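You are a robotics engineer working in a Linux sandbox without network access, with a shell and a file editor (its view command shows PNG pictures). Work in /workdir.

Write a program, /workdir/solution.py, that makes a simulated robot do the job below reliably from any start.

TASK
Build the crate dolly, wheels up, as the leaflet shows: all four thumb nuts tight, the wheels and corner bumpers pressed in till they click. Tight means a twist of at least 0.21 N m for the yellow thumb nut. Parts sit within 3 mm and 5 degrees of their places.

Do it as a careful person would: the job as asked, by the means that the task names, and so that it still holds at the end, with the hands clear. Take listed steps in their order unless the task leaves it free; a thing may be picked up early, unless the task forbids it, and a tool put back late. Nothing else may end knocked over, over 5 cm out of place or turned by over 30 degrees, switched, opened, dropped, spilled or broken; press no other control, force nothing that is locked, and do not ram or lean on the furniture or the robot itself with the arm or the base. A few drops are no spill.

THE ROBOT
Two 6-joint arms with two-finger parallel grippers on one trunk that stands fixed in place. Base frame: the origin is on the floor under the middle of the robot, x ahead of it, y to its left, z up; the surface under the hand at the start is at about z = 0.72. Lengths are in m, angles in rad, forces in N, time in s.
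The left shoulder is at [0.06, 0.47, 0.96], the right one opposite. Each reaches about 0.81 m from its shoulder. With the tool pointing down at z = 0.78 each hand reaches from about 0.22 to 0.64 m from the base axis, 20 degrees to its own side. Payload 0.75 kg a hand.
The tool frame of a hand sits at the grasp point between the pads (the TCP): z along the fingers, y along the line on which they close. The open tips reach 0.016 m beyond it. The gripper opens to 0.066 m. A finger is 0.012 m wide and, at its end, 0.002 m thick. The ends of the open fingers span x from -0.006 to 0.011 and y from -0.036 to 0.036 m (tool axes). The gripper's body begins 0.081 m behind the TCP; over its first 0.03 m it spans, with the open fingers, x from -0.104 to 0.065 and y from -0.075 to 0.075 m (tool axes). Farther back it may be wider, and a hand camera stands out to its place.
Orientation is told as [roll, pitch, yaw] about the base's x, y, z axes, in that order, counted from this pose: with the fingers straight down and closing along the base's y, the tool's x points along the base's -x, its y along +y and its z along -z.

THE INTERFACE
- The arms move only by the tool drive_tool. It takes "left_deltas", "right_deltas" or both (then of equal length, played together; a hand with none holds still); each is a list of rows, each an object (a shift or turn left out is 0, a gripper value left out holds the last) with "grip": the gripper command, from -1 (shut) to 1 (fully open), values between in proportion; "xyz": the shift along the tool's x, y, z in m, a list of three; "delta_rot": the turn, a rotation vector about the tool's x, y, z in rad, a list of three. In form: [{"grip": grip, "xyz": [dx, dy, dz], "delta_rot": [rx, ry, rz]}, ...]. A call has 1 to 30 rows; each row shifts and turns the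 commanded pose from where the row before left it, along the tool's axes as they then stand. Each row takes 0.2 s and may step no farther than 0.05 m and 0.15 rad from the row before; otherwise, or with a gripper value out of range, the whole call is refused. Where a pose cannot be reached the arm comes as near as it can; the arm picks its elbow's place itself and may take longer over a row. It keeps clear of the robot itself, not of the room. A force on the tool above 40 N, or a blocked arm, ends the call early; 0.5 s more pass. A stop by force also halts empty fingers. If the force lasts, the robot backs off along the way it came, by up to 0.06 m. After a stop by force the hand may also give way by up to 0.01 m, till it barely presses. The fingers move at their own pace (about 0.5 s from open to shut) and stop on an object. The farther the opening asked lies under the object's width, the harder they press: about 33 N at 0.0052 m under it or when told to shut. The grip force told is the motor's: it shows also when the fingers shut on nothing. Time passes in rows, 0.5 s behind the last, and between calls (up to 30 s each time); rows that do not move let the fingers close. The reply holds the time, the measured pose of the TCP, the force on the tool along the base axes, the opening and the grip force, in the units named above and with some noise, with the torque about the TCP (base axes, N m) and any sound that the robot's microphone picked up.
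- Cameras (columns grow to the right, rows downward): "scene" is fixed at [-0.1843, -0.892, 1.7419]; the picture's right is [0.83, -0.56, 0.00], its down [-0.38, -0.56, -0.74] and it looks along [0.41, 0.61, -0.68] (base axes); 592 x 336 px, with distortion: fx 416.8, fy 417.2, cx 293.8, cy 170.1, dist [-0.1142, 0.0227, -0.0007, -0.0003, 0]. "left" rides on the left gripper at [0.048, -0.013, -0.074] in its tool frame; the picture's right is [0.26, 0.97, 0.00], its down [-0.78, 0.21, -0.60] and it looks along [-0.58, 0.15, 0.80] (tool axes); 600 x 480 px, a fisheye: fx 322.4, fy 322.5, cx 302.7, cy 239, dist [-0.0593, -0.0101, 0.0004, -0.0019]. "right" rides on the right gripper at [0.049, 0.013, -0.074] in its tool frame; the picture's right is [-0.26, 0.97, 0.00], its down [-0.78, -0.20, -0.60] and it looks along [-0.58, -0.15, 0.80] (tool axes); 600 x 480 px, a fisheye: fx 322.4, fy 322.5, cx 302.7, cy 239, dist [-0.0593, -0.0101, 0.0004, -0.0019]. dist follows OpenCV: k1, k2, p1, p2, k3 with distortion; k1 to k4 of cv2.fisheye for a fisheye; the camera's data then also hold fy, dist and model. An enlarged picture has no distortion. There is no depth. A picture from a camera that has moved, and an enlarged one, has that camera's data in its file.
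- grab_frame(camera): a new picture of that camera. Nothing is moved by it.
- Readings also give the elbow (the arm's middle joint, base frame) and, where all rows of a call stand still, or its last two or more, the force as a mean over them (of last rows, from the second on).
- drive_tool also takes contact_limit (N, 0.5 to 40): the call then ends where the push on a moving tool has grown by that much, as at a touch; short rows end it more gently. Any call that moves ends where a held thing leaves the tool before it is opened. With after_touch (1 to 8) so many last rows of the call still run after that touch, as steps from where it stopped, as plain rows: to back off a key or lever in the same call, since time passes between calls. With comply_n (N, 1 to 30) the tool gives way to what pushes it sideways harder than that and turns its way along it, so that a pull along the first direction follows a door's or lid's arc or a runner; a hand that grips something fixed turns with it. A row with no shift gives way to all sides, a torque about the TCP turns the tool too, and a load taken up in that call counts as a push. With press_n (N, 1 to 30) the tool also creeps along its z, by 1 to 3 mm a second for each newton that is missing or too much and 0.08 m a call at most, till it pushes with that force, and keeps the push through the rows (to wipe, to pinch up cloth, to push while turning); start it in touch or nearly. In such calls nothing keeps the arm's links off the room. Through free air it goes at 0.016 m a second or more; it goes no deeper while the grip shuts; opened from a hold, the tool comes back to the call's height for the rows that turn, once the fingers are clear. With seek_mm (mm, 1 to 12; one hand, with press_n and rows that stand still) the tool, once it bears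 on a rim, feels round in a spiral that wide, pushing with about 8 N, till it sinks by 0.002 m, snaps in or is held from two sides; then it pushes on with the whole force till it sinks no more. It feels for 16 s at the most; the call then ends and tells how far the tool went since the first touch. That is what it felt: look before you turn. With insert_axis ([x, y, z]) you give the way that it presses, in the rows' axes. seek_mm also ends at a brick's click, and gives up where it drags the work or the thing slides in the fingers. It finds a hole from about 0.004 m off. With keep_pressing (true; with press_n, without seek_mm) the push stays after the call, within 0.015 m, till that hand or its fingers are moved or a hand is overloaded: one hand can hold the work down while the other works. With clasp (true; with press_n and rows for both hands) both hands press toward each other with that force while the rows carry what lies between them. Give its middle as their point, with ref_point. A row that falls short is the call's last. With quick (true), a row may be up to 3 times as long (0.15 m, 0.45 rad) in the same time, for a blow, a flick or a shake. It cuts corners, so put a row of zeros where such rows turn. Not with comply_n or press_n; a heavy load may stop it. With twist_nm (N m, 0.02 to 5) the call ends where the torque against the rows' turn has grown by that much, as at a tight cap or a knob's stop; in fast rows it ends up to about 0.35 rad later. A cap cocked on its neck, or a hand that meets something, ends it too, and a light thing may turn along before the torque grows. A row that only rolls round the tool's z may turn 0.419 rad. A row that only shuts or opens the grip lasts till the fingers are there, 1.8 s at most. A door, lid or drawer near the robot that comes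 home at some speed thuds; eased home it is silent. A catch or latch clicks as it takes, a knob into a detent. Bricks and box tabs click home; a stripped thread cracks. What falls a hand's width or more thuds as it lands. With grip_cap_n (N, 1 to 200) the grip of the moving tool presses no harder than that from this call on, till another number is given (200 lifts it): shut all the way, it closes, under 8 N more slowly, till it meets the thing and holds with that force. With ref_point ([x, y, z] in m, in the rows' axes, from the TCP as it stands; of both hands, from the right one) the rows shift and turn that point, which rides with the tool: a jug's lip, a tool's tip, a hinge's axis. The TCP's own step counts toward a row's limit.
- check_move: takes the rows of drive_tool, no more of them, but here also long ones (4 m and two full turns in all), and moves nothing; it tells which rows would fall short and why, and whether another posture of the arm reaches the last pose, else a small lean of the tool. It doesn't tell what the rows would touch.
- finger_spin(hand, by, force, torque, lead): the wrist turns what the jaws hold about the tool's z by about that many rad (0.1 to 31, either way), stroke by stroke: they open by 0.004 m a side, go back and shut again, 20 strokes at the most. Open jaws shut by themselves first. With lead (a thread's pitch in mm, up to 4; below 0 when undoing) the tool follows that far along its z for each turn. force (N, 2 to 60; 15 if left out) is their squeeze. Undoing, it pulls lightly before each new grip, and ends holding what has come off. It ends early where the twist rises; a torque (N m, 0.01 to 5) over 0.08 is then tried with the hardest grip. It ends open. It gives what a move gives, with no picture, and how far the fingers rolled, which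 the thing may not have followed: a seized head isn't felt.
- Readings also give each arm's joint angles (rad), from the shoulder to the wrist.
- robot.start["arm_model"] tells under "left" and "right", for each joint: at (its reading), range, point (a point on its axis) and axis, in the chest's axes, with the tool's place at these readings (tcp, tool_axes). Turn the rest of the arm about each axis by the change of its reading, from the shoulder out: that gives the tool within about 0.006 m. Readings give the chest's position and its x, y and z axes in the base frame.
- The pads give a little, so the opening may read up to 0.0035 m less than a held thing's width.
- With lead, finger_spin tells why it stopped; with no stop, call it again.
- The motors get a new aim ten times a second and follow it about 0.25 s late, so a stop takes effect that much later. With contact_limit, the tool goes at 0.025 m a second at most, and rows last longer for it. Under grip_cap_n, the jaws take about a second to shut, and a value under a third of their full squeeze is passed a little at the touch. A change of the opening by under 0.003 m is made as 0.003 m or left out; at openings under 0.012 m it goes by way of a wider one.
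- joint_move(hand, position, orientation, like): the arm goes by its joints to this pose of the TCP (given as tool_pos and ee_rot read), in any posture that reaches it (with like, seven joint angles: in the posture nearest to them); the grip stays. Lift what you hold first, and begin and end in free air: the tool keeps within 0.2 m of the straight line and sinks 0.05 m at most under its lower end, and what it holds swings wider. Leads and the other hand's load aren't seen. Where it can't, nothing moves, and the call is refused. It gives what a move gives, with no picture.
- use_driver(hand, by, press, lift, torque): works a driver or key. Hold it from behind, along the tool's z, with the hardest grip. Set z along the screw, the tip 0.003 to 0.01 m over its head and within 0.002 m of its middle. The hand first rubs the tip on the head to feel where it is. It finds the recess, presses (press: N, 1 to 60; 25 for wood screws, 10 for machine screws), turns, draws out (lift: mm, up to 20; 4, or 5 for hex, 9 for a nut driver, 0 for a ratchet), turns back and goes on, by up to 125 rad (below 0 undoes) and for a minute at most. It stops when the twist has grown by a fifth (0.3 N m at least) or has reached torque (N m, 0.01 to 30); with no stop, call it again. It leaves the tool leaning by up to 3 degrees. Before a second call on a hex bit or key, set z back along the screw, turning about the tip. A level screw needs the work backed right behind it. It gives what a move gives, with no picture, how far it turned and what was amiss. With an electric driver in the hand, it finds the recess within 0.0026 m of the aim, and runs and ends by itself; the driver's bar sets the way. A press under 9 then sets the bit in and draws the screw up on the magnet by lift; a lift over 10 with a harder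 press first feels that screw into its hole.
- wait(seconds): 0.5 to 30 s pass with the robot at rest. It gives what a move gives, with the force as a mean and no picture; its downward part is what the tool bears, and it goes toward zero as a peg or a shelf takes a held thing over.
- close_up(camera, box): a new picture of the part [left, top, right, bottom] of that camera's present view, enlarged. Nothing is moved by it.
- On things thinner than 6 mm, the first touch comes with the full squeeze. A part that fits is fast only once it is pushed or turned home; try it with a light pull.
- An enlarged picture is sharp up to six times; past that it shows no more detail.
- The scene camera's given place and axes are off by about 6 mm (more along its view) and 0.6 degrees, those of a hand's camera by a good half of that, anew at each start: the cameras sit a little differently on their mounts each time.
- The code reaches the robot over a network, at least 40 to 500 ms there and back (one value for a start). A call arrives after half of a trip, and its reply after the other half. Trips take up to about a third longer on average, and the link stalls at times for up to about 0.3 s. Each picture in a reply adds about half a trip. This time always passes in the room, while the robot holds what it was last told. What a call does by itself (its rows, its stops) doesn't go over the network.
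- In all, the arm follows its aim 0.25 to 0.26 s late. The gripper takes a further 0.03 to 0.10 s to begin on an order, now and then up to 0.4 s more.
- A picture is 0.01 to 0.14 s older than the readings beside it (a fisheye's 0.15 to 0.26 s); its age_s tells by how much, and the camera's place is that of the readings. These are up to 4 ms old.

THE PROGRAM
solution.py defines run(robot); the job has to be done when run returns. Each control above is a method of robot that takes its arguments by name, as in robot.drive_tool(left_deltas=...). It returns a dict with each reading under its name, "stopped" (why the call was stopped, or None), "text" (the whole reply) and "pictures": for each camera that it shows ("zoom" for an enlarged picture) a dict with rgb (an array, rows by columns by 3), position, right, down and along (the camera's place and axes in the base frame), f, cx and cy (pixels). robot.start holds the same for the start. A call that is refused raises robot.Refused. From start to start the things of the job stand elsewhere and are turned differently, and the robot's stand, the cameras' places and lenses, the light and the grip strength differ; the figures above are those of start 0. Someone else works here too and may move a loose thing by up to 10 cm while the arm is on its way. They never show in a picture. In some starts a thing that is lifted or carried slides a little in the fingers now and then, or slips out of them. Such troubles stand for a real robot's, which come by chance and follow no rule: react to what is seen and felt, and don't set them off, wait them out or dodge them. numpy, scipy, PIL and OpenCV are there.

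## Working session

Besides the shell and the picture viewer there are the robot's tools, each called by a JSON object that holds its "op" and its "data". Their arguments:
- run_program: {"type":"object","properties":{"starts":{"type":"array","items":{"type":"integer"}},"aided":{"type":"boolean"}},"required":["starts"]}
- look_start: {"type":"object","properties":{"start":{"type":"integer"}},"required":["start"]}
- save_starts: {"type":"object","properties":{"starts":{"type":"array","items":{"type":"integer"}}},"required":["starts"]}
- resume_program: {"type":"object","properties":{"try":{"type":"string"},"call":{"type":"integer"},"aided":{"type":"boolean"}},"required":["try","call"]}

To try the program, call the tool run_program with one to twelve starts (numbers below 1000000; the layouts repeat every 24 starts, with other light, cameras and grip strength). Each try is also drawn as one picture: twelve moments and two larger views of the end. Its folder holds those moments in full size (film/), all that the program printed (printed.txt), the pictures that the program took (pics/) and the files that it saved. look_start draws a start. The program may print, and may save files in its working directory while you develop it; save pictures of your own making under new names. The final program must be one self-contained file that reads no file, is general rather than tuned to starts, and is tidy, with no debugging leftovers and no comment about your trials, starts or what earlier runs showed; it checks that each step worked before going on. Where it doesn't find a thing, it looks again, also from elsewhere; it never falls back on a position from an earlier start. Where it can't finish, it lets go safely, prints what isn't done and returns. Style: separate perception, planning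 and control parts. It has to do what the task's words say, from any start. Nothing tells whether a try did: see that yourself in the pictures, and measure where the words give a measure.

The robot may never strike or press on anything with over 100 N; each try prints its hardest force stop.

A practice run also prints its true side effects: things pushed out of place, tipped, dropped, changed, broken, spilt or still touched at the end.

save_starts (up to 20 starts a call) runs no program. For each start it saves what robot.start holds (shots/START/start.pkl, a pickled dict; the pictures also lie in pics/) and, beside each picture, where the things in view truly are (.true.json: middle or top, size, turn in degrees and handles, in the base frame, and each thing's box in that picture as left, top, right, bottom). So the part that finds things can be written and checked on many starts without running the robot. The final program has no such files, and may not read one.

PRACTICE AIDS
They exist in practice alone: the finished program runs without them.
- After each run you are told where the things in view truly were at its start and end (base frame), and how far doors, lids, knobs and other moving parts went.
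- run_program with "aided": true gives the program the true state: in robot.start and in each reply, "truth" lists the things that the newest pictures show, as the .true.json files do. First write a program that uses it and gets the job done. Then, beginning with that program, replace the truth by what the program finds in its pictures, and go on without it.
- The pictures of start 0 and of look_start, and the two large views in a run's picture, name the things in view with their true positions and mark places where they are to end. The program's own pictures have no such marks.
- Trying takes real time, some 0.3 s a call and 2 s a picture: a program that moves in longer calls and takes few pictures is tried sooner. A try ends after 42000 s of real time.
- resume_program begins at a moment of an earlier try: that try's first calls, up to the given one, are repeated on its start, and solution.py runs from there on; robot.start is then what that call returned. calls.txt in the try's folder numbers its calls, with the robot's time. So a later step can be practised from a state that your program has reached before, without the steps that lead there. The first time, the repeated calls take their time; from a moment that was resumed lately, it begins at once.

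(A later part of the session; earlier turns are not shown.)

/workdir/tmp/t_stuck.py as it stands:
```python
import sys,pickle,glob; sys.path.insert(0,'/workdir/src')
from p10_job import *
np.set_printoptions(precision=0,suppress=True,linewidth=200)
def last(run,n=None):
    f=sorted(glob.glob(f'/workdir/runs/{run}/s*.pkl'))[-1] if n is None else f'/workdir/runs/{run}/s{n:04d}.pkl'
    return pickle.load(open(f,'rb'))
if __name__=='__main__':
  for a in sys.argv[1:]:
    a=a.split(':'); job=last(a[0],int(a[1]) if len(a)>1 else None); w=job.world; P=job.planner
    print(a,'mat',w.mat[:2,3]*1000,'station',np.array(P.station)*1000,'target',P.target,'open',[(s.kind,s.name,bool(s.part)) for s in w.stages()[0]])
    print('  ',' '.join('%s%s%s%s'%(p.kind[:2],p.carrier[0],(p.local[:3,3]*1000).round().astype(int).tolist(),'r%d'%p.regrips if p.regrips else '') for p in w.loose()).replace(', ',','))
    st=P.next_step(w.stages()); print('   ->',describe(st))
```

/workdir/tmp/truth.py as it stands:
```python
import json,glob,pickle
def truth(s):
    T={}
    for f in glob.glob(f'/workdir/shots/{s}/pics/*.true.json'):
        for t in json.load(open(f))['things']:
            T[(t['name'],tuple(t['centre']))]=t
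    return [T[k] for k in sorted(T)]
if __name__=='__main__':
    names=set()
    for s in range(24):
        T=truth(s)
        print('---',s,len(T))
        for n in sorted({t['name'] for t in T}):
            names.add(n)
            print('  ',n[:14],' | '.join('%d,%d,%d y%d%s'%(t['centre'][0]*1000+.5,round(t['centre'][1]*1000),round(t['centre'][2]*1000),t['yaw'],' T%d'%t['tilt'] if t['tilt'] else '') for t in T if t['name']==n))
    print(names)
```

```bash
cd /workdir; cat src/p3_view.py src/p0_base.py src/p2_kin.py; cat tmp/t_fake.py; cat tmp/ed.py; cat tmp/off.py
```

```text
from p0_base import *
from p1_shape import *
# ======================================================================
# Perception: pictures, and fitting shapes to their edges
# ======================================================================

COLOUR_TRUST = np.array([0, 0.9, 0.6, 0.7, 0.4, 0.8, 0.8])


def edge_strength(gradient):
    """0 for the grain of a picture, towards 1 for a plain edge."""
    square = np.maximum(gradient - 0.006, 0) ** 2
    return square / (square + 0.022 ** 2)


class View:
    """One picture with its lens and the pose of its camera."""

    BINS = 8

    def __init__(self, picture):
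        self.rgb = np.asarray(picture["rgb"])
        self.height, self.width = self.rgb.shape[:2]
        self.model = picture.get("model") if picture.get("dist") is not None else None
        self.dist = picture.get("dist")
        self.focal = np.array([picture["f"], picture.get("fy", picture["f"])], float)
        self.centre = np.array([picture["cx"], picture["cy"]], float)
        axes = np.array([picture["right"], picture["down"], picture["along"]], float).T
        self.frame = pose(picture["position"], Rotation.from_matrix(axes).as_matrix())
        self.blockers = []
        self.tone = cv2.GaussianBlur(np.log(self.rgb.astype(np.float32) + 20), (0, 0), 0.8)
        self._cache = {}

    @property
    def eye(self):
        return self.frame[:3, 3]

    def project(self, points):
        local = (np.asarray(points, float) - self.eye) @ self.frame[:3, :3]
        if self.model == "fisheye":
            off_axis = np.maximum(np.hypot(local[..., 0], local[..., 1]), 1e-9)
            angle = np.minimum(np.arctan2(off_axis, local[..., 2]), 1.5)
            flat = local[..., :2] * (self._fisheye(angle) / off_axis)[..., None]
        else:
            flat = local[..., :2] / np.maximum(local[..., 2:], 1e-4)
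            if self.model:
                flat = self._radial(flat)
        return flat * self.focal + self.centre

    def _fisheye(self, angle):
        k1, k2, k3, k4 = self.dist
        square = angle * angle
        return angle * (1 + square * (k1 + square * (k2 + square * (k3 + square * k4))))

    def _radial(self, flat):
        k1, k2, p1, p2, k3 = self.dist
        x, y = flat[..., 0], flat[..., 1]
        square = np.minimum(x * x + y * y, 1.5)
        gain = 1 + square * (k1 + square * (k2 + square * k3))
        return np.stack([x * gain + 2 * p1 * x * y + p2 * (square + 2 * x * x),
                         y * gain + 2 * p2 * x * y + p1 * (square + 2 * y * y)], -1)

    def contains(self, pixels, border=3):
        inside = ((pixels[..., 0] > border) & (pixels[..., 0] < self.width - 1 - border)
                  & (pixels[..., 1] > border) & (pixels[..., 1] < self.height - 1 - border))
        if self.model == "fisheye":
            inside &= np.linalg.norm(pixels - self.centre, axis=-1) < 0.49 * self.width
        return inside

    def sees(self, points, bodies=()):
        seen = self.contains(self.project(points))
        for body in (*self.blockers, *bodies):
            if seen.any():
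                seen[seen] = ~body.hides(self.eye, points[seen])
        return seen

    def sample(self, image, pixels):
        """The image's values at a table of pixels."""
        return cv2.remap(image, np.asarray(pixels, np.float32), None, cv2.INTER_LINEAR,
                         borderMode=cv2.BORDER_REPLICATE)

    def cached(self, key, make):
        if key not in self._cache:
            self._cache[key] = make()
        return self._cache[key]

    def chroma(self):
        """Yellowness and redness, with the light's colour cast taken out."""
        red, green, blue = cv2.split(self.tone)
        yellowness, redness = (red + green) / 2 - blue, red - green
        grey = (np.abs(yellowness) < 0.18) & (np.abs(redness) < 0.18) & (green > 4.5) & (self.rgb.max(2) < 250)
        if grey.sum() > 2000:
            yellowness -= np.median(yellowness[grey][::7])
            redness -= np.median(redness[grey][::7])
        return yellowness, redness

    def colour(self, name):
        """A picture that steps by about 1 between a thing of this colour and what is round it."""
        def make():
            if name in ("light", "dark"):
                return self.tone.mean(2) * (3.0 if name == "light" else -3.0)
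            yellowness, redness = self.cached("chroma", self.chroma)
            if name == "blue":
                return ramp(-yellowness, 0.12, 0.38)
            if name == "red":
                return ramp(redness, 0.25, 0.5)
            if name == "yellow":
                return ramp(yellowness, 0.35, 0.65) * ramp(redness, 0.55, 0.4)
            return (ramp(yellowness, 0.07, 0.15) * ramp(yellowness, 0.65, 0.5) * ramp(redness, 0.2, 0.1)
                    * ramp(self.tone[..., 1], 3.9, 4.2))
        return self.cached(name, make)

    def edge_maps(self, blur):
        """How near each pixel is to an edge, for each direction of its normal; coarser with more blur."""
        def sharp():
            dx = cv2.Sobel(self.tone, cv2.CV_32F, 1, 0, scale=1 / 8)
            dy = cv2.Sobel(self.tone, cv2.CV_32F, 0, 1, scale=1 / 8)
            xx, xy, yy = (cv2.transform(product, np.full((1, 3), 1 / 3)) for product in (dx * dx, dx * dy, dy * dy))
            spread = np.hypot(xx - yy, 2 * xy) + 1e-12
            size = np.sqrt(spread)
            strength = edge_strength(size) * (size > 0.75 * cv2.dilate(size, np.ones((3, 3), np.uint8)))
            cosine, sine = (xx - yy) / spread, 2 * xy / spread
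            return [(255 * strength * np.clip(2 * math.cos(a) * cosine + 2 * math.sin(a) * sine - 1, 0, 1))
                    .astype(np.uint8) for a in np.arange(self.BINS) * 2 * math.pi / self.BINS]

        def make():
            step = max(1, blur // 4)
            box = np.ones((2 * (blur // 2) + 1,) * 2, np.uint8)
            maps = np.array([cv2.GaussianBlur(cv2.dilate(m, box)[::step, ::step], (0, 0), 0.6 * blur / step)
                             for m in self.cached("edges", sharp)])
            maps[:, [0, -1], :] = maps[:, :, [0, -1]] = 0
            return maps
        return self.cached(("edges", blur), make)


class Outline:
    """The edge points of some bodies that a view shows, spread evenly over the picture."""

    def __init__(self, view, bodies, others=(), spacing=4.0):
        self.view = view
        pieces = []
        for body in bodies:
            points, tangents, outward, colours, weights = body.shape.outline(carry(inverse(body.frame), view.eye))
            axes = body.frame[:3, :3].T
            pieces.append((carry(body.frame, points), tangents @ axes, outward @ axes, colours, weights * body.weight))
        points, tangents, outward, colours, weights = (np.concatenate(piece) for piece in zip(*pieces))
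        pixels = view.project(points)
        keep = view.contains(pixels) & (np.abs((tangents * unit(points - view.eye)).sum(1)) < 0.968)
        keep = np.flatnonzero(keep)
        keep = keep[view.sees(points[keep], (*bodies, *others))]
        keep = keep[np.unique((pixels[keep] // spacing).astype(int) @ (1, 4096), return_index=True)[1]]
        self.points, self.pixels, self.colours, self.weights = points[keep], pixels[keep], colours[keep], weights[keep]
        along, out = (view.project(self.points + 0.1 * MM * way[keep]) - self.pixels for way in (tangents, outward))
        normals = unit(along)[:, ::-1] * (1, -1)
        self.normals = normals * np.where((normals * out).sum(1) < 0, -1, 1)[:, None]

    def __len__(self):
        return len(self.points)

    def thin_out(self, count, random):
        """Keep so many points, the weighty ones rather, which then all count the same."""
        chances = np.cumsum(self.weights)
        keep = np.searchsorted(chances, (np.arange(count) + random.random()) / count * chances[-1])
        keep, repeats = np.unique(keep, return_counts=True)
        self.points, self.pixels, self.normals = self.points[keep], self.pixels[keep], self.normals[keep]
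        self.colours, self.weights = self.colours[keep], repeats / count

    def flow(self, pivot):
        """Pixels moved by each point per unit of twist about the pivot: (points, 2, 6)."""
        step = 0.05 * MM
        shift = np.stack([self.view.project(self.points + step * axis) - self.pixels for axis in np.eye(3)], -1) / step
        return np.concatenate([shift, np.cross((self.points - pivot)[:, None, :], shift)], -1)

    def colour_steps(self, pixels, gap):
        """For a row of pixels for each point: how well the colours to both sides suit its edge."""
        factors = np.ones(pixels.shape[:2], np.float32)
        for index in np.unique(self.colours[self.colours > 0]):
            own = self.colours == index
            image, side = self.view.colour(COLOURS[index]), gap * self.normals[own, None, :]
            step = self.view.sample(image, pixels[own] - side) - self.view.sample(image, pixels[own] + side)
            factors[own] = 1 - COLOUR_TRUST[index] * ramp(step, 0.6, 0.1)
        return factors

    def scores(self, shifts, blur):
        """How well the outline lies on edges, for each column of a table of shifts of its points."""
        maps, step = self.view.edge_maps(blur), max(1, blur // 4)
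        pixels = self.pixels[:, None, :].astype(np.float32) + shifts
        columns = np.clip(pixels[..., 0] / step + 0.5, 0, maps.shape[2] - 1).astype(np.int32)
        rows = np.clip(pixels[..., 1] / step + 0.5, 0, maps.shape[1] - 1).astype(np.int32)
        bins = np.round(np.arctan2(self.normals[:, 1], self.normals[:, 0]) / math.pi * View.BINS).astype(int)
        near = maps[bins[:, None] % View.BINS, rows, columns] * self.colour_steps(pixels, 1.5 + 0.7 * blur)
        return self.weights @ near / (255 * self.weights.sum())

    def edges_found(self, reach):
        """Offsets and strengths of the picture's edges along each point's normal."""
        steps = np.arange(-reach - 2, reach + 3, dtype=float)
        across = self.pixels[:, None, :] + steps[None, :, None] * self.normals[:, None, :]
        along = self.normals[:, None, ::-1] * (1, -1)
        left, middle, right = (self.view.sample(self.view.tone, across + k * along) for k in (-1.3, 0, 1.3))
        profile = (left + middle + right) / 3
        normal = np.sqrt(((profile[:, 2:] - profile[:, :-2]) ** 2).mean(2)) / 2
        sideways = np.sqrt(((right - left) ** 2).mean(2))[:, 2:-2] / 2.6
        before, here, after = normal[:, :-2], normal[:, 1:-1], normal[:, 2:]
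        peak = (here >= before) & (here > after) & (sideways < 0.6 * here)
        offsets = steps[2:-2] + 0.5 * (before - after) / np.minimum(before - 2 * here + after, -1e-9)
        strengths = edge_strength(here) * self.colour_steps(across[:, 2:-2], 2.5)
        return np.where(peak, offsets, 0), np.where(peak, strengths, 0)


class Fit:
    """A fitted twist about a pivot, the share of the outline that bears it out, and what the edges tell."""

    def __init__(self, pivot, twist):
        self.pivot, self.twist = pivot, twist
        self.support, self.count = 0.0, 0
        self.information, self.evidence = np.zeros((6, 6)), np.zeros(6)

    @property
    def motion(self):
        return twisted(np.eye(4), self.twist, self.pivot)


def moved_bodies(bodies, motion):
    return [Body(b.shape, motion @ b.frame, b.margin, b.weight) for b in bodies]


def search_motion(view, bodies, others, pivot, spread, keep=3):
    """Twists that bring the outlines roughly onto edges, best first: a shrinking random search."""
    random = np.random.default_rng(0)
    outline = Outline(view, bodies, others, spacing=5.0)
    if len(outline) < 5:
        return [np.zeros(6)]
    outline.thin_out(240, random)
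    flow = (outline.flow(pivot) @ spread).astype(np.float32)
    gains, modes = np.linalg.eigh(np.einsum("n,nij,nik->jk", outline.weights, flow, flow))
    gains = np.sqrt(np.maximum(gains, 1e-9))

    def score(trials, blur):
        shifts = (flow @ trials.T.astype(np.float32)).transpose(0, 2, 1)
        return outline.scores(shifts, blur) - 0.004 * (trials * trials).sum(1)

    def distinct(trials, scores, apart, count):
        scaled, chosen = trials @ modes * gains, []
        while len(chosen) < count and scores.max() > -np.inf:
            chosen.append(scores.argmax())
            scores[np.linalg.norm(scaled - scaled[chosen[-1]], axis=1) < apart] = -np.inf
        return trials[chosen]

    blurs = [b for b in (16, 8, 4) if b < 0.8 * gains.max()] + [2]
    trials = np.vstack([np.zeros(6), 1.2 * random.standard_normal((600 * len(blurs), 6))])
    for blur in blurs:
        trials = distinct(trials, score(trials, blur), blur, 12)
        for size in (1.0, 0.7, 0.4):
            steps = random.standard_normal((len(trials), 32, 6)) * np.minimum(size * blur / gains, 0.6)
            steps[:, 0] = 0
            near = trials[:, None] + steps @ modes.T
            best = score(near.reshape(-1, 6), blur).reshape(len(trials), -1).argmax(1)
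            trials = near[np.arange(len(trials)), best]
    return list(distinct(trials, score(trials, 2), 3, keep) @ spread.T)


def refine_motion(view, bodies, others, pivot, spread, twist, widths=(4.0, 2.0, 1.0)):
    """Least squares on the nearest edges, with the spread as the prior."""
    prior = np.linalg.inv(spread @ spread.T)
    fit = Fit(pivot, twist)
    for width in widths:
        outline = Outline(view, moved_bodies(bodies, fit.motion), others)
        if len(outline) < 5:
            return Fit(pivot, twist)
        rates = np.einsum("ni,nij->nj", outline.normals, outline.flow(pivot + fit.twist[:3]))
        offsets, strengths = outline.edges_found(int(2.5 * width) + 1)
        rows, step = np.arange(len(rates)), np.zeros(6)
        for scale in np.geomspace(width, max(0.5 * width, 0.7), 5):
            misses = offsets - (rates @ step)[:, None]
            weights = strengths / (1 + (misses / (1.5 * scale)) ** 2) ** 2
            best = weights.argmax(1)
            weight, miss = weights[rows, best] * outline.weights, misses[rows, best]
            weighted = rates * weight[:, None] / (1.5 * scale) ** 2
            fit.information = weighted.T @ rates
            step = step + np.linalg.solve(prior + fit.information, weighted.T @ miss - prior @ (fit.twist + step))
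        fit.twist = np.r_[fit.twist[:3] + step[:3], turn_vector(turn(step[3:]) @ turn(fit.twist[3:]))]
        fit.evidence = (prior + fit.information) @ fit.twist
        fit.support, fit.count = float(weight.sum() / outline.weights.sum()), len(weight)
    return fit


def fit_bodies(view, bodies, pivot, spread, others=(), search=True):
    """The rigid motion of the bodies that lays their outlines on the edges in the view."""
    spread = np.diag(spread) if np.ndim(spread) == 1 else spread
    starts = [np.zeros(6), *(search_motion(view, bodies, others, pivot, spread) if search else [])]
    fits = [refine_motion(view, bodies, others, pivot, spread, twist) for twist in starts]
    return max(fits, key=lambda fit: fit.support - 0.004 * np.square(np.linalg.solve(spread, fit.twist)).sum())
import math

import cv2
import numpy as np
from scipy.spatial import ConvexHull
from scipy.spatial.transform import Rotation
from devlog import note, show  #D

MM = 0.001
DEG = math.pi / 180
EX, EY, EZ = np.eye(3)


# ======================================================================
# Rigid motions
# ======================================================================

def unit(v):
    v = np.asarray(v, float)
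    return v / np.maximum(np.linalg.norm(v, axis=-1, keepdims=True), 1e-12)


def distance(a, b):
    return float(np.linalg.norm(np.subtract(a, b)))


def turn(vector):
    return cv2.Rodrigues(np.array(vector, float))[0]


def turn_vector(matrix):
    return Rotation.from_matrix(matrix[:3, :3]).as_rotvec()


def pose(position=(0, 0, 0), axes=None):
    out = np.eye(4)
    out[:3, 3] = position
    if axes is not None:
        out[:3, :3] = axes
    return out


def inverse(frame):
    return pose(-frame[:3, :3].T @ frame[:3, 3], frame[:3, :3].T)


def carry(frame, points):
    return np.asarray(points, float) @ frame[:3, :3].T + frame[:3, 3]


def shifted(frame, shift):
    return pose(frame[:3, 3] + shift, frame[:3, :3])


def twisted(frame, twist, pivot=None):
    """The frame turned by twist[3:] about the pivot, then shifted by twist[:3]."""
    pivot = frame[:3, 3] if pivot is None else pivot
    spin = turn(twist[3:])
    return pose(pivot + spin @ (frame[:3, 3] - pivot) + twist[:3], spin @ frame[:3, :3])


def twist_between(start, end):
    return np.r_[end[:3, 3] - start[:3, 3], turn_vector(end[:3, :3] @ start[:3, :3].T)]


def blend(start, end, share):
    return twisted(start, share * twist_between(start, end))


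def line(start, end, step, turn_step=0.1):
    """Poses from behind the start up to the end."""
    twist = twist_between(start, end)
    count = math.ceil(max(np.linalg.norm(twist[:3]) / step, np.linalg.norm(twist[3:]) / turn_step, 1e-6))
    return [twisted(start, twist * (k + 1) / count) for k in range(count)]


def angle_between(a, b):
    return math.atan2(np.linalg.norm(np.cross(a, b)), np.dot(a, b))


def turn_onto(a, b):
    """The least rotation that takes direction a to direction b."""
    return turn(unit(np.cross(a, b)) * angle_between(a, b))


def wrapped(angle, period=2 * math.pi):
    return (angle + period / 2) % period - period / 2


def ramp(value, low, high):
    return np.clip((value - low) / (high - low), 0, 1)
from p0_base import *
# ======================================================================
# Kinematics of one arm
# ======================================================================

DOWN = np.diag([-1.0, 1.0, -1.0])


def about_y(angle):
    c, s = math.cos(angle), math.sin(angle)
    return np.array([[c, 0, s], [0, 1, 0], [-s, 0, c]])


def about_z(angle):
    c, s = math.cos(angle), math.sin(angle)
    return np.array([[c, -s, 0], [s, c, 0], [0, 0, 1]])


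class Chain:
    """Waist, shoulder, elbow and a three-joint wrist."""

    UPPER, FORE, HAND, CRANK = 0.3059, 0.3000, 0.1997, 0.1974
    LOW = np.array([-3.0, -1.75, 0.25, -3.0, 0.2, -3.0])
    HIGH = np.array([3.0, 1.22, 3.0, 3.0, 2.17, 3.0])

    def __init__(self, shoulder):
        self.shoulder = np.array(shoulder, float)

    def links(self, q):
        """The tool's pose, and a point on each joint's axis with that axis."""
        waist = about_z(q[0])
        fore = waist @ about_y(q[1] + q[2])
        rolled = fore @ about_z(q[3])
        tool = rolled @ about_y(q[4]) @ about_z(q[5])
        elbow = self.shoulder + self.UPPER * (waist @ about_y(q[1] + self.CRANK))[:, 2]
        wrist = elbow + self.FORE * fore[:, 2]
        points = np.array([self.shoulder, self.shoulder, elbow, wrist, wrist, wrist])
        axes = np.array([EZ, waist[:, 1], waist[:, 1], fore[:, 2], rolled[:, 1], tool[:, 2]])
        return pose(wrist + self.HAND * tool[:, 2], tool), points, axes

    def forward(self, q):
        return self.links(q)[0]

    def jacobian(self, q):
        tool, points, axes = self.links(q)
        return np.vstack([np.cross(axes, tool[:3, 3] - points).T, axes.T])

    def loads(self, q):
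        """Each joint's load from the weight of the arm, as a share of what it bears held out level."""
        tool, points, axes = self.links(q)
        hand = points[3] + 0.1 * tool[:3, 2]
        moments = np.zeros((6, 3))
        moments[1:5] = hand - points[1:5]
        moments[1:3] += 0.8 * ((points[2] + points[3]) / 2 - points[1:3])
        moments[1] += 0.8 * 0.7 * (points[2] - points[1])
        return (np.cross(moments, -EZ) * axes).sum(1) / (1, 1.24, 0.52, 0.1, 0.1, 1)

    def wrist(self, tools):
        return tools[..., :3, 3] - self.HAND * tools[..., :3, 2] - self.shoulder

    def stretch(self, tools):
        """How far the wrist is from the shoulder."""
        return np.linalg.norm(self.wrist(tools), axis=-1)

    def solve(self, tools):
        """The joint angles for a pose or an array of poses, elbow up; out of reach, those of the straight arm."""
        x, y, z = np.moveaxis(self.wrist(tools), -1, 0)
        bend = (x * x + y * y + z * z - self.UPPER ** 2 - self.FORE ** 2) / (2 * self.UPPER * self.FORE)
        bend = np.arccos(np.clip(bend, -1, 1))
        lift = np.arctan2(np.hypot(x, y), z) - np.arctan2(
            self.FORE * np.sin(bend), self.UPPER + self.FORE * np.cos(bend))
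        waist = np.arctan2(y, x)
        c, s, cw, sw = np.cos(lift + bend), np.sin(lift + bend), np.cos(waist), np.sin(waist)
        fore = np.stack([cw * c, sw * c, -s, -sw, cw, 0 * c, cw * s, sw * s, c], -1)
        rest = fore.reshape(*np.shape(x), 3, 3) @ tools[..., :3, :3]
        return np.stack([waist, lift - self.CRANK, bend + self.CRANK,
                         np.arctan2(rest[..., 1, 2], rest[..., 0, 2]),
                         np.arccos(np.clip(rest[..., 2, 2], -1, 1)),
                         np.arctan2(rest[..., 2, 1], -rest[..., 2, 0])], -1)

    def allows(self, q, margin=0.0):
        return np.all((q > self.LOW + margin) & (q < self.HIGH - margin), axis=-1)
"""smoke test of the control code with an ideal arm and no pictures"""
import sys; sys.path.insert(0,'/workdir/src')
import t_plan, devlog
from t_plan import *
from p10_job import *
import p10_job
class Refused(Exception): pass
class Robot:
    Refused=Refused
    def __init__(s,start):
        s.start=start; s.cmd={k:read_pose(start,k) for k in SIDES}; s.w={k:.066 for k in SIDES}; s._n=0; s._time=0; s.heard=None; s.spun={}; s.tw=0
    def reply(s):
        r=dict(s.start,stopped=None,text='',heard=s.heard,time=s._time); s.heard=None; s._n+=1
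        for k in SIDES:
            h=s.job.rig.hands[k]; T=h.chain.forward(h.chain.solve(s.cmd[k])-h.lead(h.goal)) if s.moved.get(k) else h.chain.forward(h.q)
            r[k+'_tool_pos']=T[:3,3]; r[k+'_ee_rot']=Rotation.from_matrix(T[:3,:3]@DOWN).as_euler('xyz'); r[k+'_width']=s.w[k]; r[k+'_finger_force']=33.
            r[k+'_torque']=-s.tw*T[:3,2]; r[k+'_contact_force']=[0,0,0]
        return r
    def joint_move(s,hand,position,orientation,like):
        s.cmd[hand]=pose(position,Rotation.from_euler('xyz',orientation).as_matrix()@DOWN); s.moved={hand:1}; return s.reply()
    def drive_tool(s,quick=False,**kw):
        s.moved={}; st=s.step
        for k in SIDES:
            rows=kw.get(k+'_deltas')
            if not rows: continue
            assert 1<=len(rows)<=30; s.moved[k]=1
            for row in rows:
                x,r=np.array(row.get('xyz',[0,0,0.])),np.array(row.get('delta_rot',[0,0,0.]))
                assert np.linalg.norm(x)<=.05 and np.linalg.norm(r)<=(.45 if quick else .15),row
                s.cmd[k]=s.cmd[k]@pose(x,turn(r))
                if isinstance(st,Fasten) and st.seat.kind=='nut' and s.w[k]<.03:
                    s.spun[st.seat]=s.spun.get(st.seat,0)+r[2]; s.tw=max(0,s.spun[st.seat]-37.7)*.75
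                if 'grip' in row:
                    assert -1<=row['grip']<=1; s.w[k]=(row['grip']+1)/2*.066; s.tw=0
                    if row['grip']==-1: s.w[k]=st.grip.width-.001 if isinstance(st,Carry) else .011 if isinstance(st,Shift) else .0285 if st.seat.kind=='nut' else 0
        s._time+=.2*len(rows or kw.get('left_deltas'))+.8
        if sys._getframe(4).f_locals.get('force',0).__class__ is int and sys._getframe(4).f_locals.get('force',0)>20: s.heard='snap'
        return s.reply()
def go(lay):
    rig,w=setup(lay); R=Robot(rig.robot.start); job=Job(R); R.job=job; R.step=None
    job.rig.belief.frames.update(rig.belief.frames); job.world.parts=w.parts
    for n in('mat','deck'): job.rig.belief.loosen(n,spreads(1,1,.001,.001))
    S=job.sight; S.look=S.look_at_deck=lambda hand:(setattr(R,'_n',R._n+1),setattr(R,'_time',R._time+.5)); S.locate=lambda v,p,w:(w==3 and job.world.put(p,job.world.carrier_frame(R.step.spot.carrier)@R.step.spot.local),True)[1]; S.locate_load=lambda *a:True
    def refit(view,part,spread,frame=None):
        if part.kind=='nut': frame=job.world.deck@shifted(part.seat.local,max(0,7.5-R.spun.get(part.seat,0)/6.283*1.25)*MM*EZ)
        return frame,.6
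    S.refit=refit; job.find_missing=lambda:False
    old=job.skill_for
    def sf(step): R.step=step; return old(step)
    job.skill_for=sf; p10_job.checkpoint=lambda j:None
    devlog.S.f=open('fake.txt','w'); devlog.S.robot=R
    for h in job.rig.hands.values(): h.restart()
    job.build(); job.finish(); print(lay,'calls',R._n,'time %.0f'%R._time,'troubles',job.troubles)
for a in sys.argv[1:]: go(int(a))
def sub(path, old, new):
    path='/workdir/src/'+path
    s=open(path).read()
    assert s.count(old)==1, (path, old, s.count(old))
    open(path,'w').write(s.replace(old,new))
def between(path, a, b, new):
    path='/workdir/src/'+path
    s=open(path).read()
    assert s.count(a)==1, (path, a, s.count(a))
    i=s.index(a); j=s.index(b,i+1) if b else len(s)
    open(path,'w').write(s[:i]+new+s[j:])
import sys,glob,pickle,json,time
sys.path.insert(0,'/workdir/src'); sys.path.insert(0,'/workdir/tmp')
from p10_job import *
import devlog
from xlog import load
from dev import overlay
from mont import montage
from t_zoom import pics
cv2.setNumThreads(1)
class Fake:
    def grab_frame(s,camera): return {'pictures':{camera:s.pic}}
def pic(f):
    p=json.load(open(f[:-4]+'.json')); p['rgb']=cv2.imread(f)[:,:,::-1].copy(); return p
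def talk(on=True): devlog.S.f=sys.stdout if on else None
def views(run,first,last,look=True):
    d='/workdir/runs/'+run; P=pics(run)
    cks=[int(f[-8:-4]) for f in glob.glob(d+'/s[0-9]*.pkl')]
    k=max(c for c in cks if c<first); job=pickle.load(open(d+'/s%04d.pkl'%k,'rb')); job.rig.robot=r=Fake()
    for n,name,kw,rep,t in load(d):
        if k<n<=last:
            if name=='grab_frame':
                if kw['camera']=='scene': continue
                r.pic=pic(P[n]); v=job.sight.look(job.rig.hands[kw['camera']])
                if n>=first: yield n,job,v
            elif 'left_width' in rep: job.rig.read(rep)
def at(run,call):
    return list(views(run,call,call))[-1][1:]
def over(view,kind,frame): return overlay(view,[Body(SHAPES[kind],frame)],())
def tilt(f): return angle_between(f[:3,2],EZ)/DEG
```

```bash
cd /workdir; cat tmp/t_plan.py | head -60
```

```text
import sys; sys.path.insert(0,'/workdir/src')
from replay import *
from p8_plan import *
from truth import truth
OFF={0:(0,0),2:(0,0),9:(0,0),11:(0,0),17:(0,0),1:(0,-.05),4:(0,.05),20:(0,.05),13:(0,-.1),3:(.05,.05),7:(.05,.05),12:(.05,.05),15:(.05,.05),16:(.05,.05),21:(.05,0),23:(.05,0),8:(.05,-.05),22:(.05,-.05),6:(.05,-.1),5:(.1,.05),14:(.1,.05),18:(.1,.1),19:(.1,-.05),10:(.1,-.1)}
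def setup(lay,off=None):
    r,rig,w,s,frames=replay('017_start24'); o=OFF[lay] if off is None else off
    M=pose((.441+o[0],-.03+o[1],.726)); rig.belief.frames['mat']=M; rig.belief.frames['deck']=M@DECK_HOME
    _,parts=pickle.load(open(f'/workdir/tmp/layout{lay}.pkl','rb'))
    for y in (-.172,.172): w.parts.append(Part('brace','mat',pose((BLOCK_X,y,BLOCK_HEIGHT)),.8))
    for k,F in parts:
        if k=='brace' or (k!='wheel' and F[2,2]<.7) or F[0,3]+.441+OFF[lay][0]<.243: continue
        w.parts.append(Part(k,'mat',F,.8))
    return rig,w
def lean(T): return math.degrees(math.acos(-T[2,2]))
def sim(lay,off=None):
    rig,w=setup(lay,off); P=Planner(rig.hands,w); out=[]; t=time.time(); at={s:tool_pose(0,0,(.3,.5*g,.95)) for s,g in (('left',1),('right',-1))}
    out.append(str([len(w.loose(k)) for k in KINDS])); rises=[]
    def go(h,T):
        r=route(h,at[h.side],T,Relief(w)); at[h.side]=T
        if r is None: out.append('NOROUTE')
        elif h.load: rises.append(max(x[2,3] for x in r))
    for n in range(70):
        stages=w.stages()
        if not stages: break
        if not w.loose(stages[0][0].kind) and not any(s.part for s in stages[0]):
            out.append('MISSING '+stages[0][0].kind)
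            for s in stages[0]: s.done=True
            continue
        st=P.next_step(stages)
        if st is None:
            out.append('STUCK '+stages[0][0].kind+str([s.name for s in stages[0]])+str([(p.local[:3,3]*1000).round() for p in w.loose(stages[0][0].kind)]))
            for s in stages[0]: s.done=True
        elif isinstance(st,Shift): rig.belief.frames['deck']=w.mat@resting_deck(st.station); out.append("<<%d,%d p%d>>"%(*np.round(np.array(st.station)*1000),st.pitch))
        elif isinstance(st,Fasten): st.seat.done=True; out.append('f%s%d'%(st.hand.side[0],round(lean(w.deck@st.tool))))
        else:
            h,p=st.hand,st.part; T=w.frame(p)@PICK_TURNS[p.kind][st.turn]@st.grip.tool; a=lean(T); go(h,shifted(T,HOVER*EZ))
            F=w.deck@st.seat.local if st.seat else w.carrier_frame(st.spot.carrier)@st.spot.local
            p.carrier=h.side; p.local=inverse(st.grip.tool); h.load=p; h.width=st.grip.width
            c=grip_costs(h,p.kind,F,Relief(w))[GRIPS[p.kind].index(st.grip)]; T=F@SYMMETRIES[p.kind][c.argmin()]@st.grip.tool; go(h,shifted(T,HOVER*EZ)); h.load=None
            if st.seat:
                w.put(p,F,'deck'); p.seat=st.seat; st.seat.part=p; st.seat.done=p.kind in('brace','fork'); d=''.join(x[0] for x in st.seat.name.split())
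            else: w.put(p,F,st.spot.carrier); p.regrips+=1; d='@%s%d,%d'%(st.spot.carrier[0],*np.round(st.spot.local[:2,3]*1000))
            out.append('%s%s:%s%d/%d%s'%(h.side[0].upper(),p.kind[:2],d,round(a),round(lean(T)),'!%.0f'%st.cost if st.cost>6 else ''))
    print(lay,OFF[lay] if off is None else off,'%.0fs n%d top%.0f'%(time.time()-t,n,max(rises)*1000),' '.join(out),flush=True)
if __name__=='__main__':
    for a in sys.argv[1:]:
        a=a.split(':'); sim(int(a[0]),OFF[int(a[1])] if len(a)>1 else None)
```

```bash
cd /workdir/tmp; cat t_tw.py; python3 t_tw.py 022 | cut -c1-220
```

```text
import sys,glob,re,pickle
from t_stuck import *
for d in sorted(glob.glob(f'/workdir/runs/{sys.argv[1]}_start*')):
    L=[l.split() for l in open(d+'/x.txt')]
    cur=None
    def flush(n):
        if not cur: return
        def yaw(c):
            try: job=pickle.load(open(d+'/s%04d.pkl'%c,'rb'))
            except Exception: return np.zeros(3)
            loc=inverse(job.world.mat)@job.world.deck; return np.r_[loc[:2,3]*1000,turn_vector(loc)[2]/DEG]
        a,b=yaw(cur['n']),yaw(n)
        tw=cur['tw']; free=np.median([t for t in tw if t<.12]) if any(t<.12 for t in tw) else 0
        print(d[-2:],cur['name'],'calls',n-cur['n'],'st',a[:2].round(),'yaw %.0f->%.0f'%(a[2],b[2]),'free %.2f'%free,' '.join('%.2f'%t for t in tw if t>.15), cur.get('tr',''))
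    for l in L:
        if len(l)>1 and l[1]=='CHECKPOINT': flush(int(l[0])); cur=None
        if len(l)>4 and l[1]=='STEP' and l[2]=='fasten' and l[4]=='nut': cur=dict(n=int(l[0]),name=' '.join([l[3][0],l[5],l[6]]),tw=[])
        if cur and len(l)>6 and l[1]=='turn': cur['tw'].append(float(l[6]))
        if cur and l[1]=='TROUBLE': cur['tr']=' '.join(l[1:12])
60 l far left calls 106 st [-94. -23.] yaw 0->-0 free 0.06 0.25 0.25 0.30 0.28 0.28 0.42 0.42 
60 r far right calls 91 st [-92. -26.] yaw -1->-3 free 0.04 0.24 0.28 0.38 0.44 0.42 
60 r near right calls 94 st [-91. -27.] yaw -3->-9 free 0.04 0.19 0.18 0.33 0.35 
60 l near left calls 97 st [-86. -31.] yaw -9->-9 free 0.05 0.22 0.18 0.26 0.37 0.35 0.44 0.41 
62 l far left calls 96 st [-95.  22.] yaw -1->-2 free 0.03 0.24 0.26 0.35 0.30 0.27 0.41 0.52 
62 r near right calls 101 st [-91.  22.] yaw -2->-2 free 0.04 0.16 0.36 0.37 0.42 0.54 
62 l near left calls 90 st [-88.  18.] yaw -2->-2 free 0.00 0.36 0.18 0.49 
62 r far right calls 98 st [-134.  -31.] yaw -0->-5 free 0.05 0.29 0.16 0.34 0.38 0.43 0.52 
63 r far right calls 90 st [-93. -20.] yaw -1->-4 free 0.04 0.17 0.23 0.16 0.16 0.40 0.35 0.60 
63 r near right calls 114 st [-86. -26.] yaw -5->-3 free 0.03 0.18 0.28 0.34 0.43 0.54 
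63 l near left calls 108 st [-80. -30.] yaw -3->-1 free 0.08 0.22 0.22 0.33 0.37 0.40 0.41 0.46 
63 l far left calls 97 st [-49.  24.] yaw -1->-2 free 0.05 0.33 0.33 0.40 0.47 0.57 
64 r far right calls 90 st [-93. -23.] yaw -0->-0 free 0.05 0.20 0.45 0.19 0.41 0.55 
64 l far left calls 106 st [-92. -21.] yaw 0->1 free 0.05 0.18 0.39 0.24 0.38 0.46 0.52 
64 r near right calls 125 st [-92. -19.] yaw 1->-2 free 0.05 0.20 0.26 0.27 0.36 0.25 0.31 0.41 0.33 0.32 0.29 0.25 0.16 0.36 0.24 0.36 0.31 TROUBLE stopped in row 4 (right hand): the held thing left
64 r near right calls 14 st [-90. -16.] yaw -2->-3 free 0.10 0.36 
64 l near left calls 101 st [-93. -31.] yaw -3->-3 free 0.06 0.33 0.37 0.48 
65 l near left calls 101 st [40. -0.] yaw -0->0 free 0.03 0.25 0.19 0.36 0.41 0.44 0.51 
65 r near right calls 112 st [40. -4.] yaw 0->1 free 0.05 0.21 0.20 0.20 0.27 0.30 0.37 0.44 0.45 
65 r far right calls 105 st [-50.  33.] yaw -0->-1 free 0.04 0.29 0.24 0.34 0.39 0.49 
65 l far left calls 106 st [-48.  33.] yaw -1->-2 free 0.05 0.21 0.25 0.28 0.25 0.20 0.52 
66 l far left calls 104 st [-91. -12.] yaw 0->-1 free 0.04 0.22 0.32 0.39 0.39 0.44 0.42 
66 r near right calls 112 st [-86. -10.] yaw -1->-3 free 0.06 0.26 0.26 0.30 0.37 0.43 0.52 
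66 l near left calls 88 st [-74.  -6.] yaw -3->-3 free 0.02 0.31 0.40 0.51 
66 r far right calls 79 st [-135.  -58.] yaw 1->-2 free 0.04 0.34 0.32 0.41 
67 l near left calls 105 st [-92.  10.] yaw -1->-1 free 0.06 0.21 0.30 0.37 0.36 0.47 0.53 
67 r far right calls 143 st [-92.  13.] yaw -1->-2 free 0.05 0.20 0.25 0.18 0.25 0.21 0.25 0.31 0.33 0.43 0.51 
67 r near right calls 120 st [-86.   8.] yaw -2->-0 free 0.03 0.18 0.24 0.26 0.34 0.24 0.38 0.42 0.48 
67 l far left calls 95 st [-133.   58.] yaw 1->1 free 0.04 0.25 0.26 0.33 0.41 0.48 
69 r far right calls 93 st [-95.   1.] yaw -0->3 free 0.04 0.25 0.24 0.31 0.29 0.27 0.29 0.35 0.45 0.50 
69 l far left calls 92 st [-91.   6.] yaw 3->4 free 0.05 0.26 0.32 0.33 0.44 0.54 
69 l near left calls 109 st [-92.   9.] yaw 4->3 free 0.03 0.18 0.23 0.23 0.25 0.35 0.38 0.41 0.47 
69 r near right calls 92 st [-89.   8.] yaw 3->0 free 0.07 0.22 0.19 0.19 0.39 0.48 
70 r far right calls 103 st [-94.  55.] yaw -1->-5 free 0.06 0.16 0.31 0.26 0.33 0.39 0.35 0.45 0.55 
70 l near left calls 106 st [-94.  51.] yaw -5->-11 free 0.04 0.16 0.22 0.29 0.33 0.28 0.32 0.25 0.25 0.39 0.42 
70 r near right calls 104 st [-100.   50.] yaw -11->-14 free 0.05 0.21 0.19 0.29 0.28 0.21 0.31 0.47 0.56 
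70 l far left calls 102 st [-136.   44.] yaw -0->-13 free 0.05 0.29 0.28 0.33 
71 r far right calls 102 st [-93.  24.] yaw -0->2 free 0.04 0.25 0.34 0.41 0.40 0.27 0.52 
71 l far left calls 101 st [-87.  22.] yaw 2->5 free 0.03 0.37 0.37 0.29 0.36 0.44 
71 r near right calls 107 st [-75.  21.] yaw 5->4 free 0.03 0.35 0.32 0.40 0.49 
71 l near left calls 105 st [-66.  24.] yaw 4->4 free 0.01 0.30 0.29 0.33 0.46 0.49 
```

```bash
cd /workdir; grep -n "TROUBLE" runs/022_start71/x.txt; cat tmp/t_held.py; ls tmp/*.py | tr '\n' ' '
```

```text
876:797 TROUBLE the near left nut does not go on
1031:948 TROUBLE the wheel lies otherwise than it seemed
# dataset of first in-hand views of a kind
from off import *
import re
kind=sys.argv[1]; out=[]
for d in sorted(glob.glob(f'/workdir/runs/{sys.argv[2]}_start*')):
    run=d.split('/')[-1]; L=[l for l in open(d+'/x.txt')]; P=pics(run); log=load(d)
    for i,l in enumerate(L):
        s=l.split()
        if len(s)>4 and s[1:3]==['STEP','carry'] and s[4]==kind:
            n0=int(s[0]); side=s[3]; loc=np.array([float(x) for x in re.search(r'\[(.*?)\]',l).group(1).split()])*MM
            rest=[]
            for m in L[i+1:]:
                if 'CHECKPOINT' in m: break
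                rest.append(m.split())
            g=[int(m[0]) for m in rest if m[1]=='gripped']
            if not g: continue
            job=pickle.load(open(d+'/s%04d.pkl'%n0,'rb')); job.rig.robot=r=Fake(); w=job.world; hand=job.rig.hands[side]
            part=min(w.loose(kind),key=lambda p:distance(p.local[:3,3],loc)); k=0; held=0
            for n,name,kw,rep,t in log:
                if n<=n0: continue
                if name=='grab_frame':
                    r.pic=pic(P[n]); v=job.sight.look(hand)
                    if n<g[0]: job.sight.locate(v,part,(4,1.5)[k]); k+=1
                    else:
                        out.append(dict(run=run,n=n,pic=P[n],frame=v.frame,tool=hand.tool,width=hand.width,squeeze=hand.squeeze,part=w.frame(part),grip=int(s[s.index('grip')+1]),k=held)); held+=1
                        if held==2: break
                elif 'left_width' in rep:
                    job.rig.read(rep)
                    if n==g[0]:
                        w.put(part,w.frame(part),side); part.local[:3,3]-=EY*carry(part.local,MIDDLES[kind]*(0,0,1))[1]; hand.load=part
pickle.dump(out,open(f'held_{kind}.pkl','wb')); print(len(out))
tmp/brass.py tmp/c1.py tmp/c2.py tmp/c3.py tmp/c4.py tmp/calls.py tmp/col.py tmp/cols.py tmp/e1.py tmp/e2.py tmp/e3.py tmp/e4.py tmp/ed.py tmp/f1.py tmp/f2.py tmp/f3.py tmp/f4.py tmp/finddeck.py tmp/g1.py tmp/g2.py tmp/g3.py tmp/g4.py tmp/g5.py tmp/g6.py tmp/g7.py tmp/g8.py tmp/h1.py tmp/l1.py tmp/l2.py tmp/mk_lay.py tmp/mont.py tmp/off.py tmp/ortho.py tmp/p1.py tmp/plan_view.py tmp/plot.py tmp/t_a.py tmp/t_anchor.py tmp/t_b.py tmp/t_body.py tmp/t_bundle.py tmp/t_c.py tmp/t_ck.py tmp/t_cmd.py tmp/t_d.py tmp/t_dbg.py tmp/t_deck.py tmp/t_e.py tmp/t_fake.py tmp/t_held.py tmp/t_held2.py tmp/t_held3.py tmp/t_ins.py tmp/t_lag.py tmp/t_lag2.py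 tmp/t_lag3.py tmp/t_load.py tmp/t_nuts.py tmp/t_o.py tmp/t_ov.py tmp/t_plan.py tmp/t_plan2.py tmp/t_pr.py tmp/t_s2.py tmp/t_scan.py tmp/t_stuck.py tmp/t_survey.py tmp/t_trunk.py tmp/t_tw.py tmp/t_v.py tmp/t_why.py tmp/t_why2.py tmp/t_zoom.py tmp/truth.py 
```

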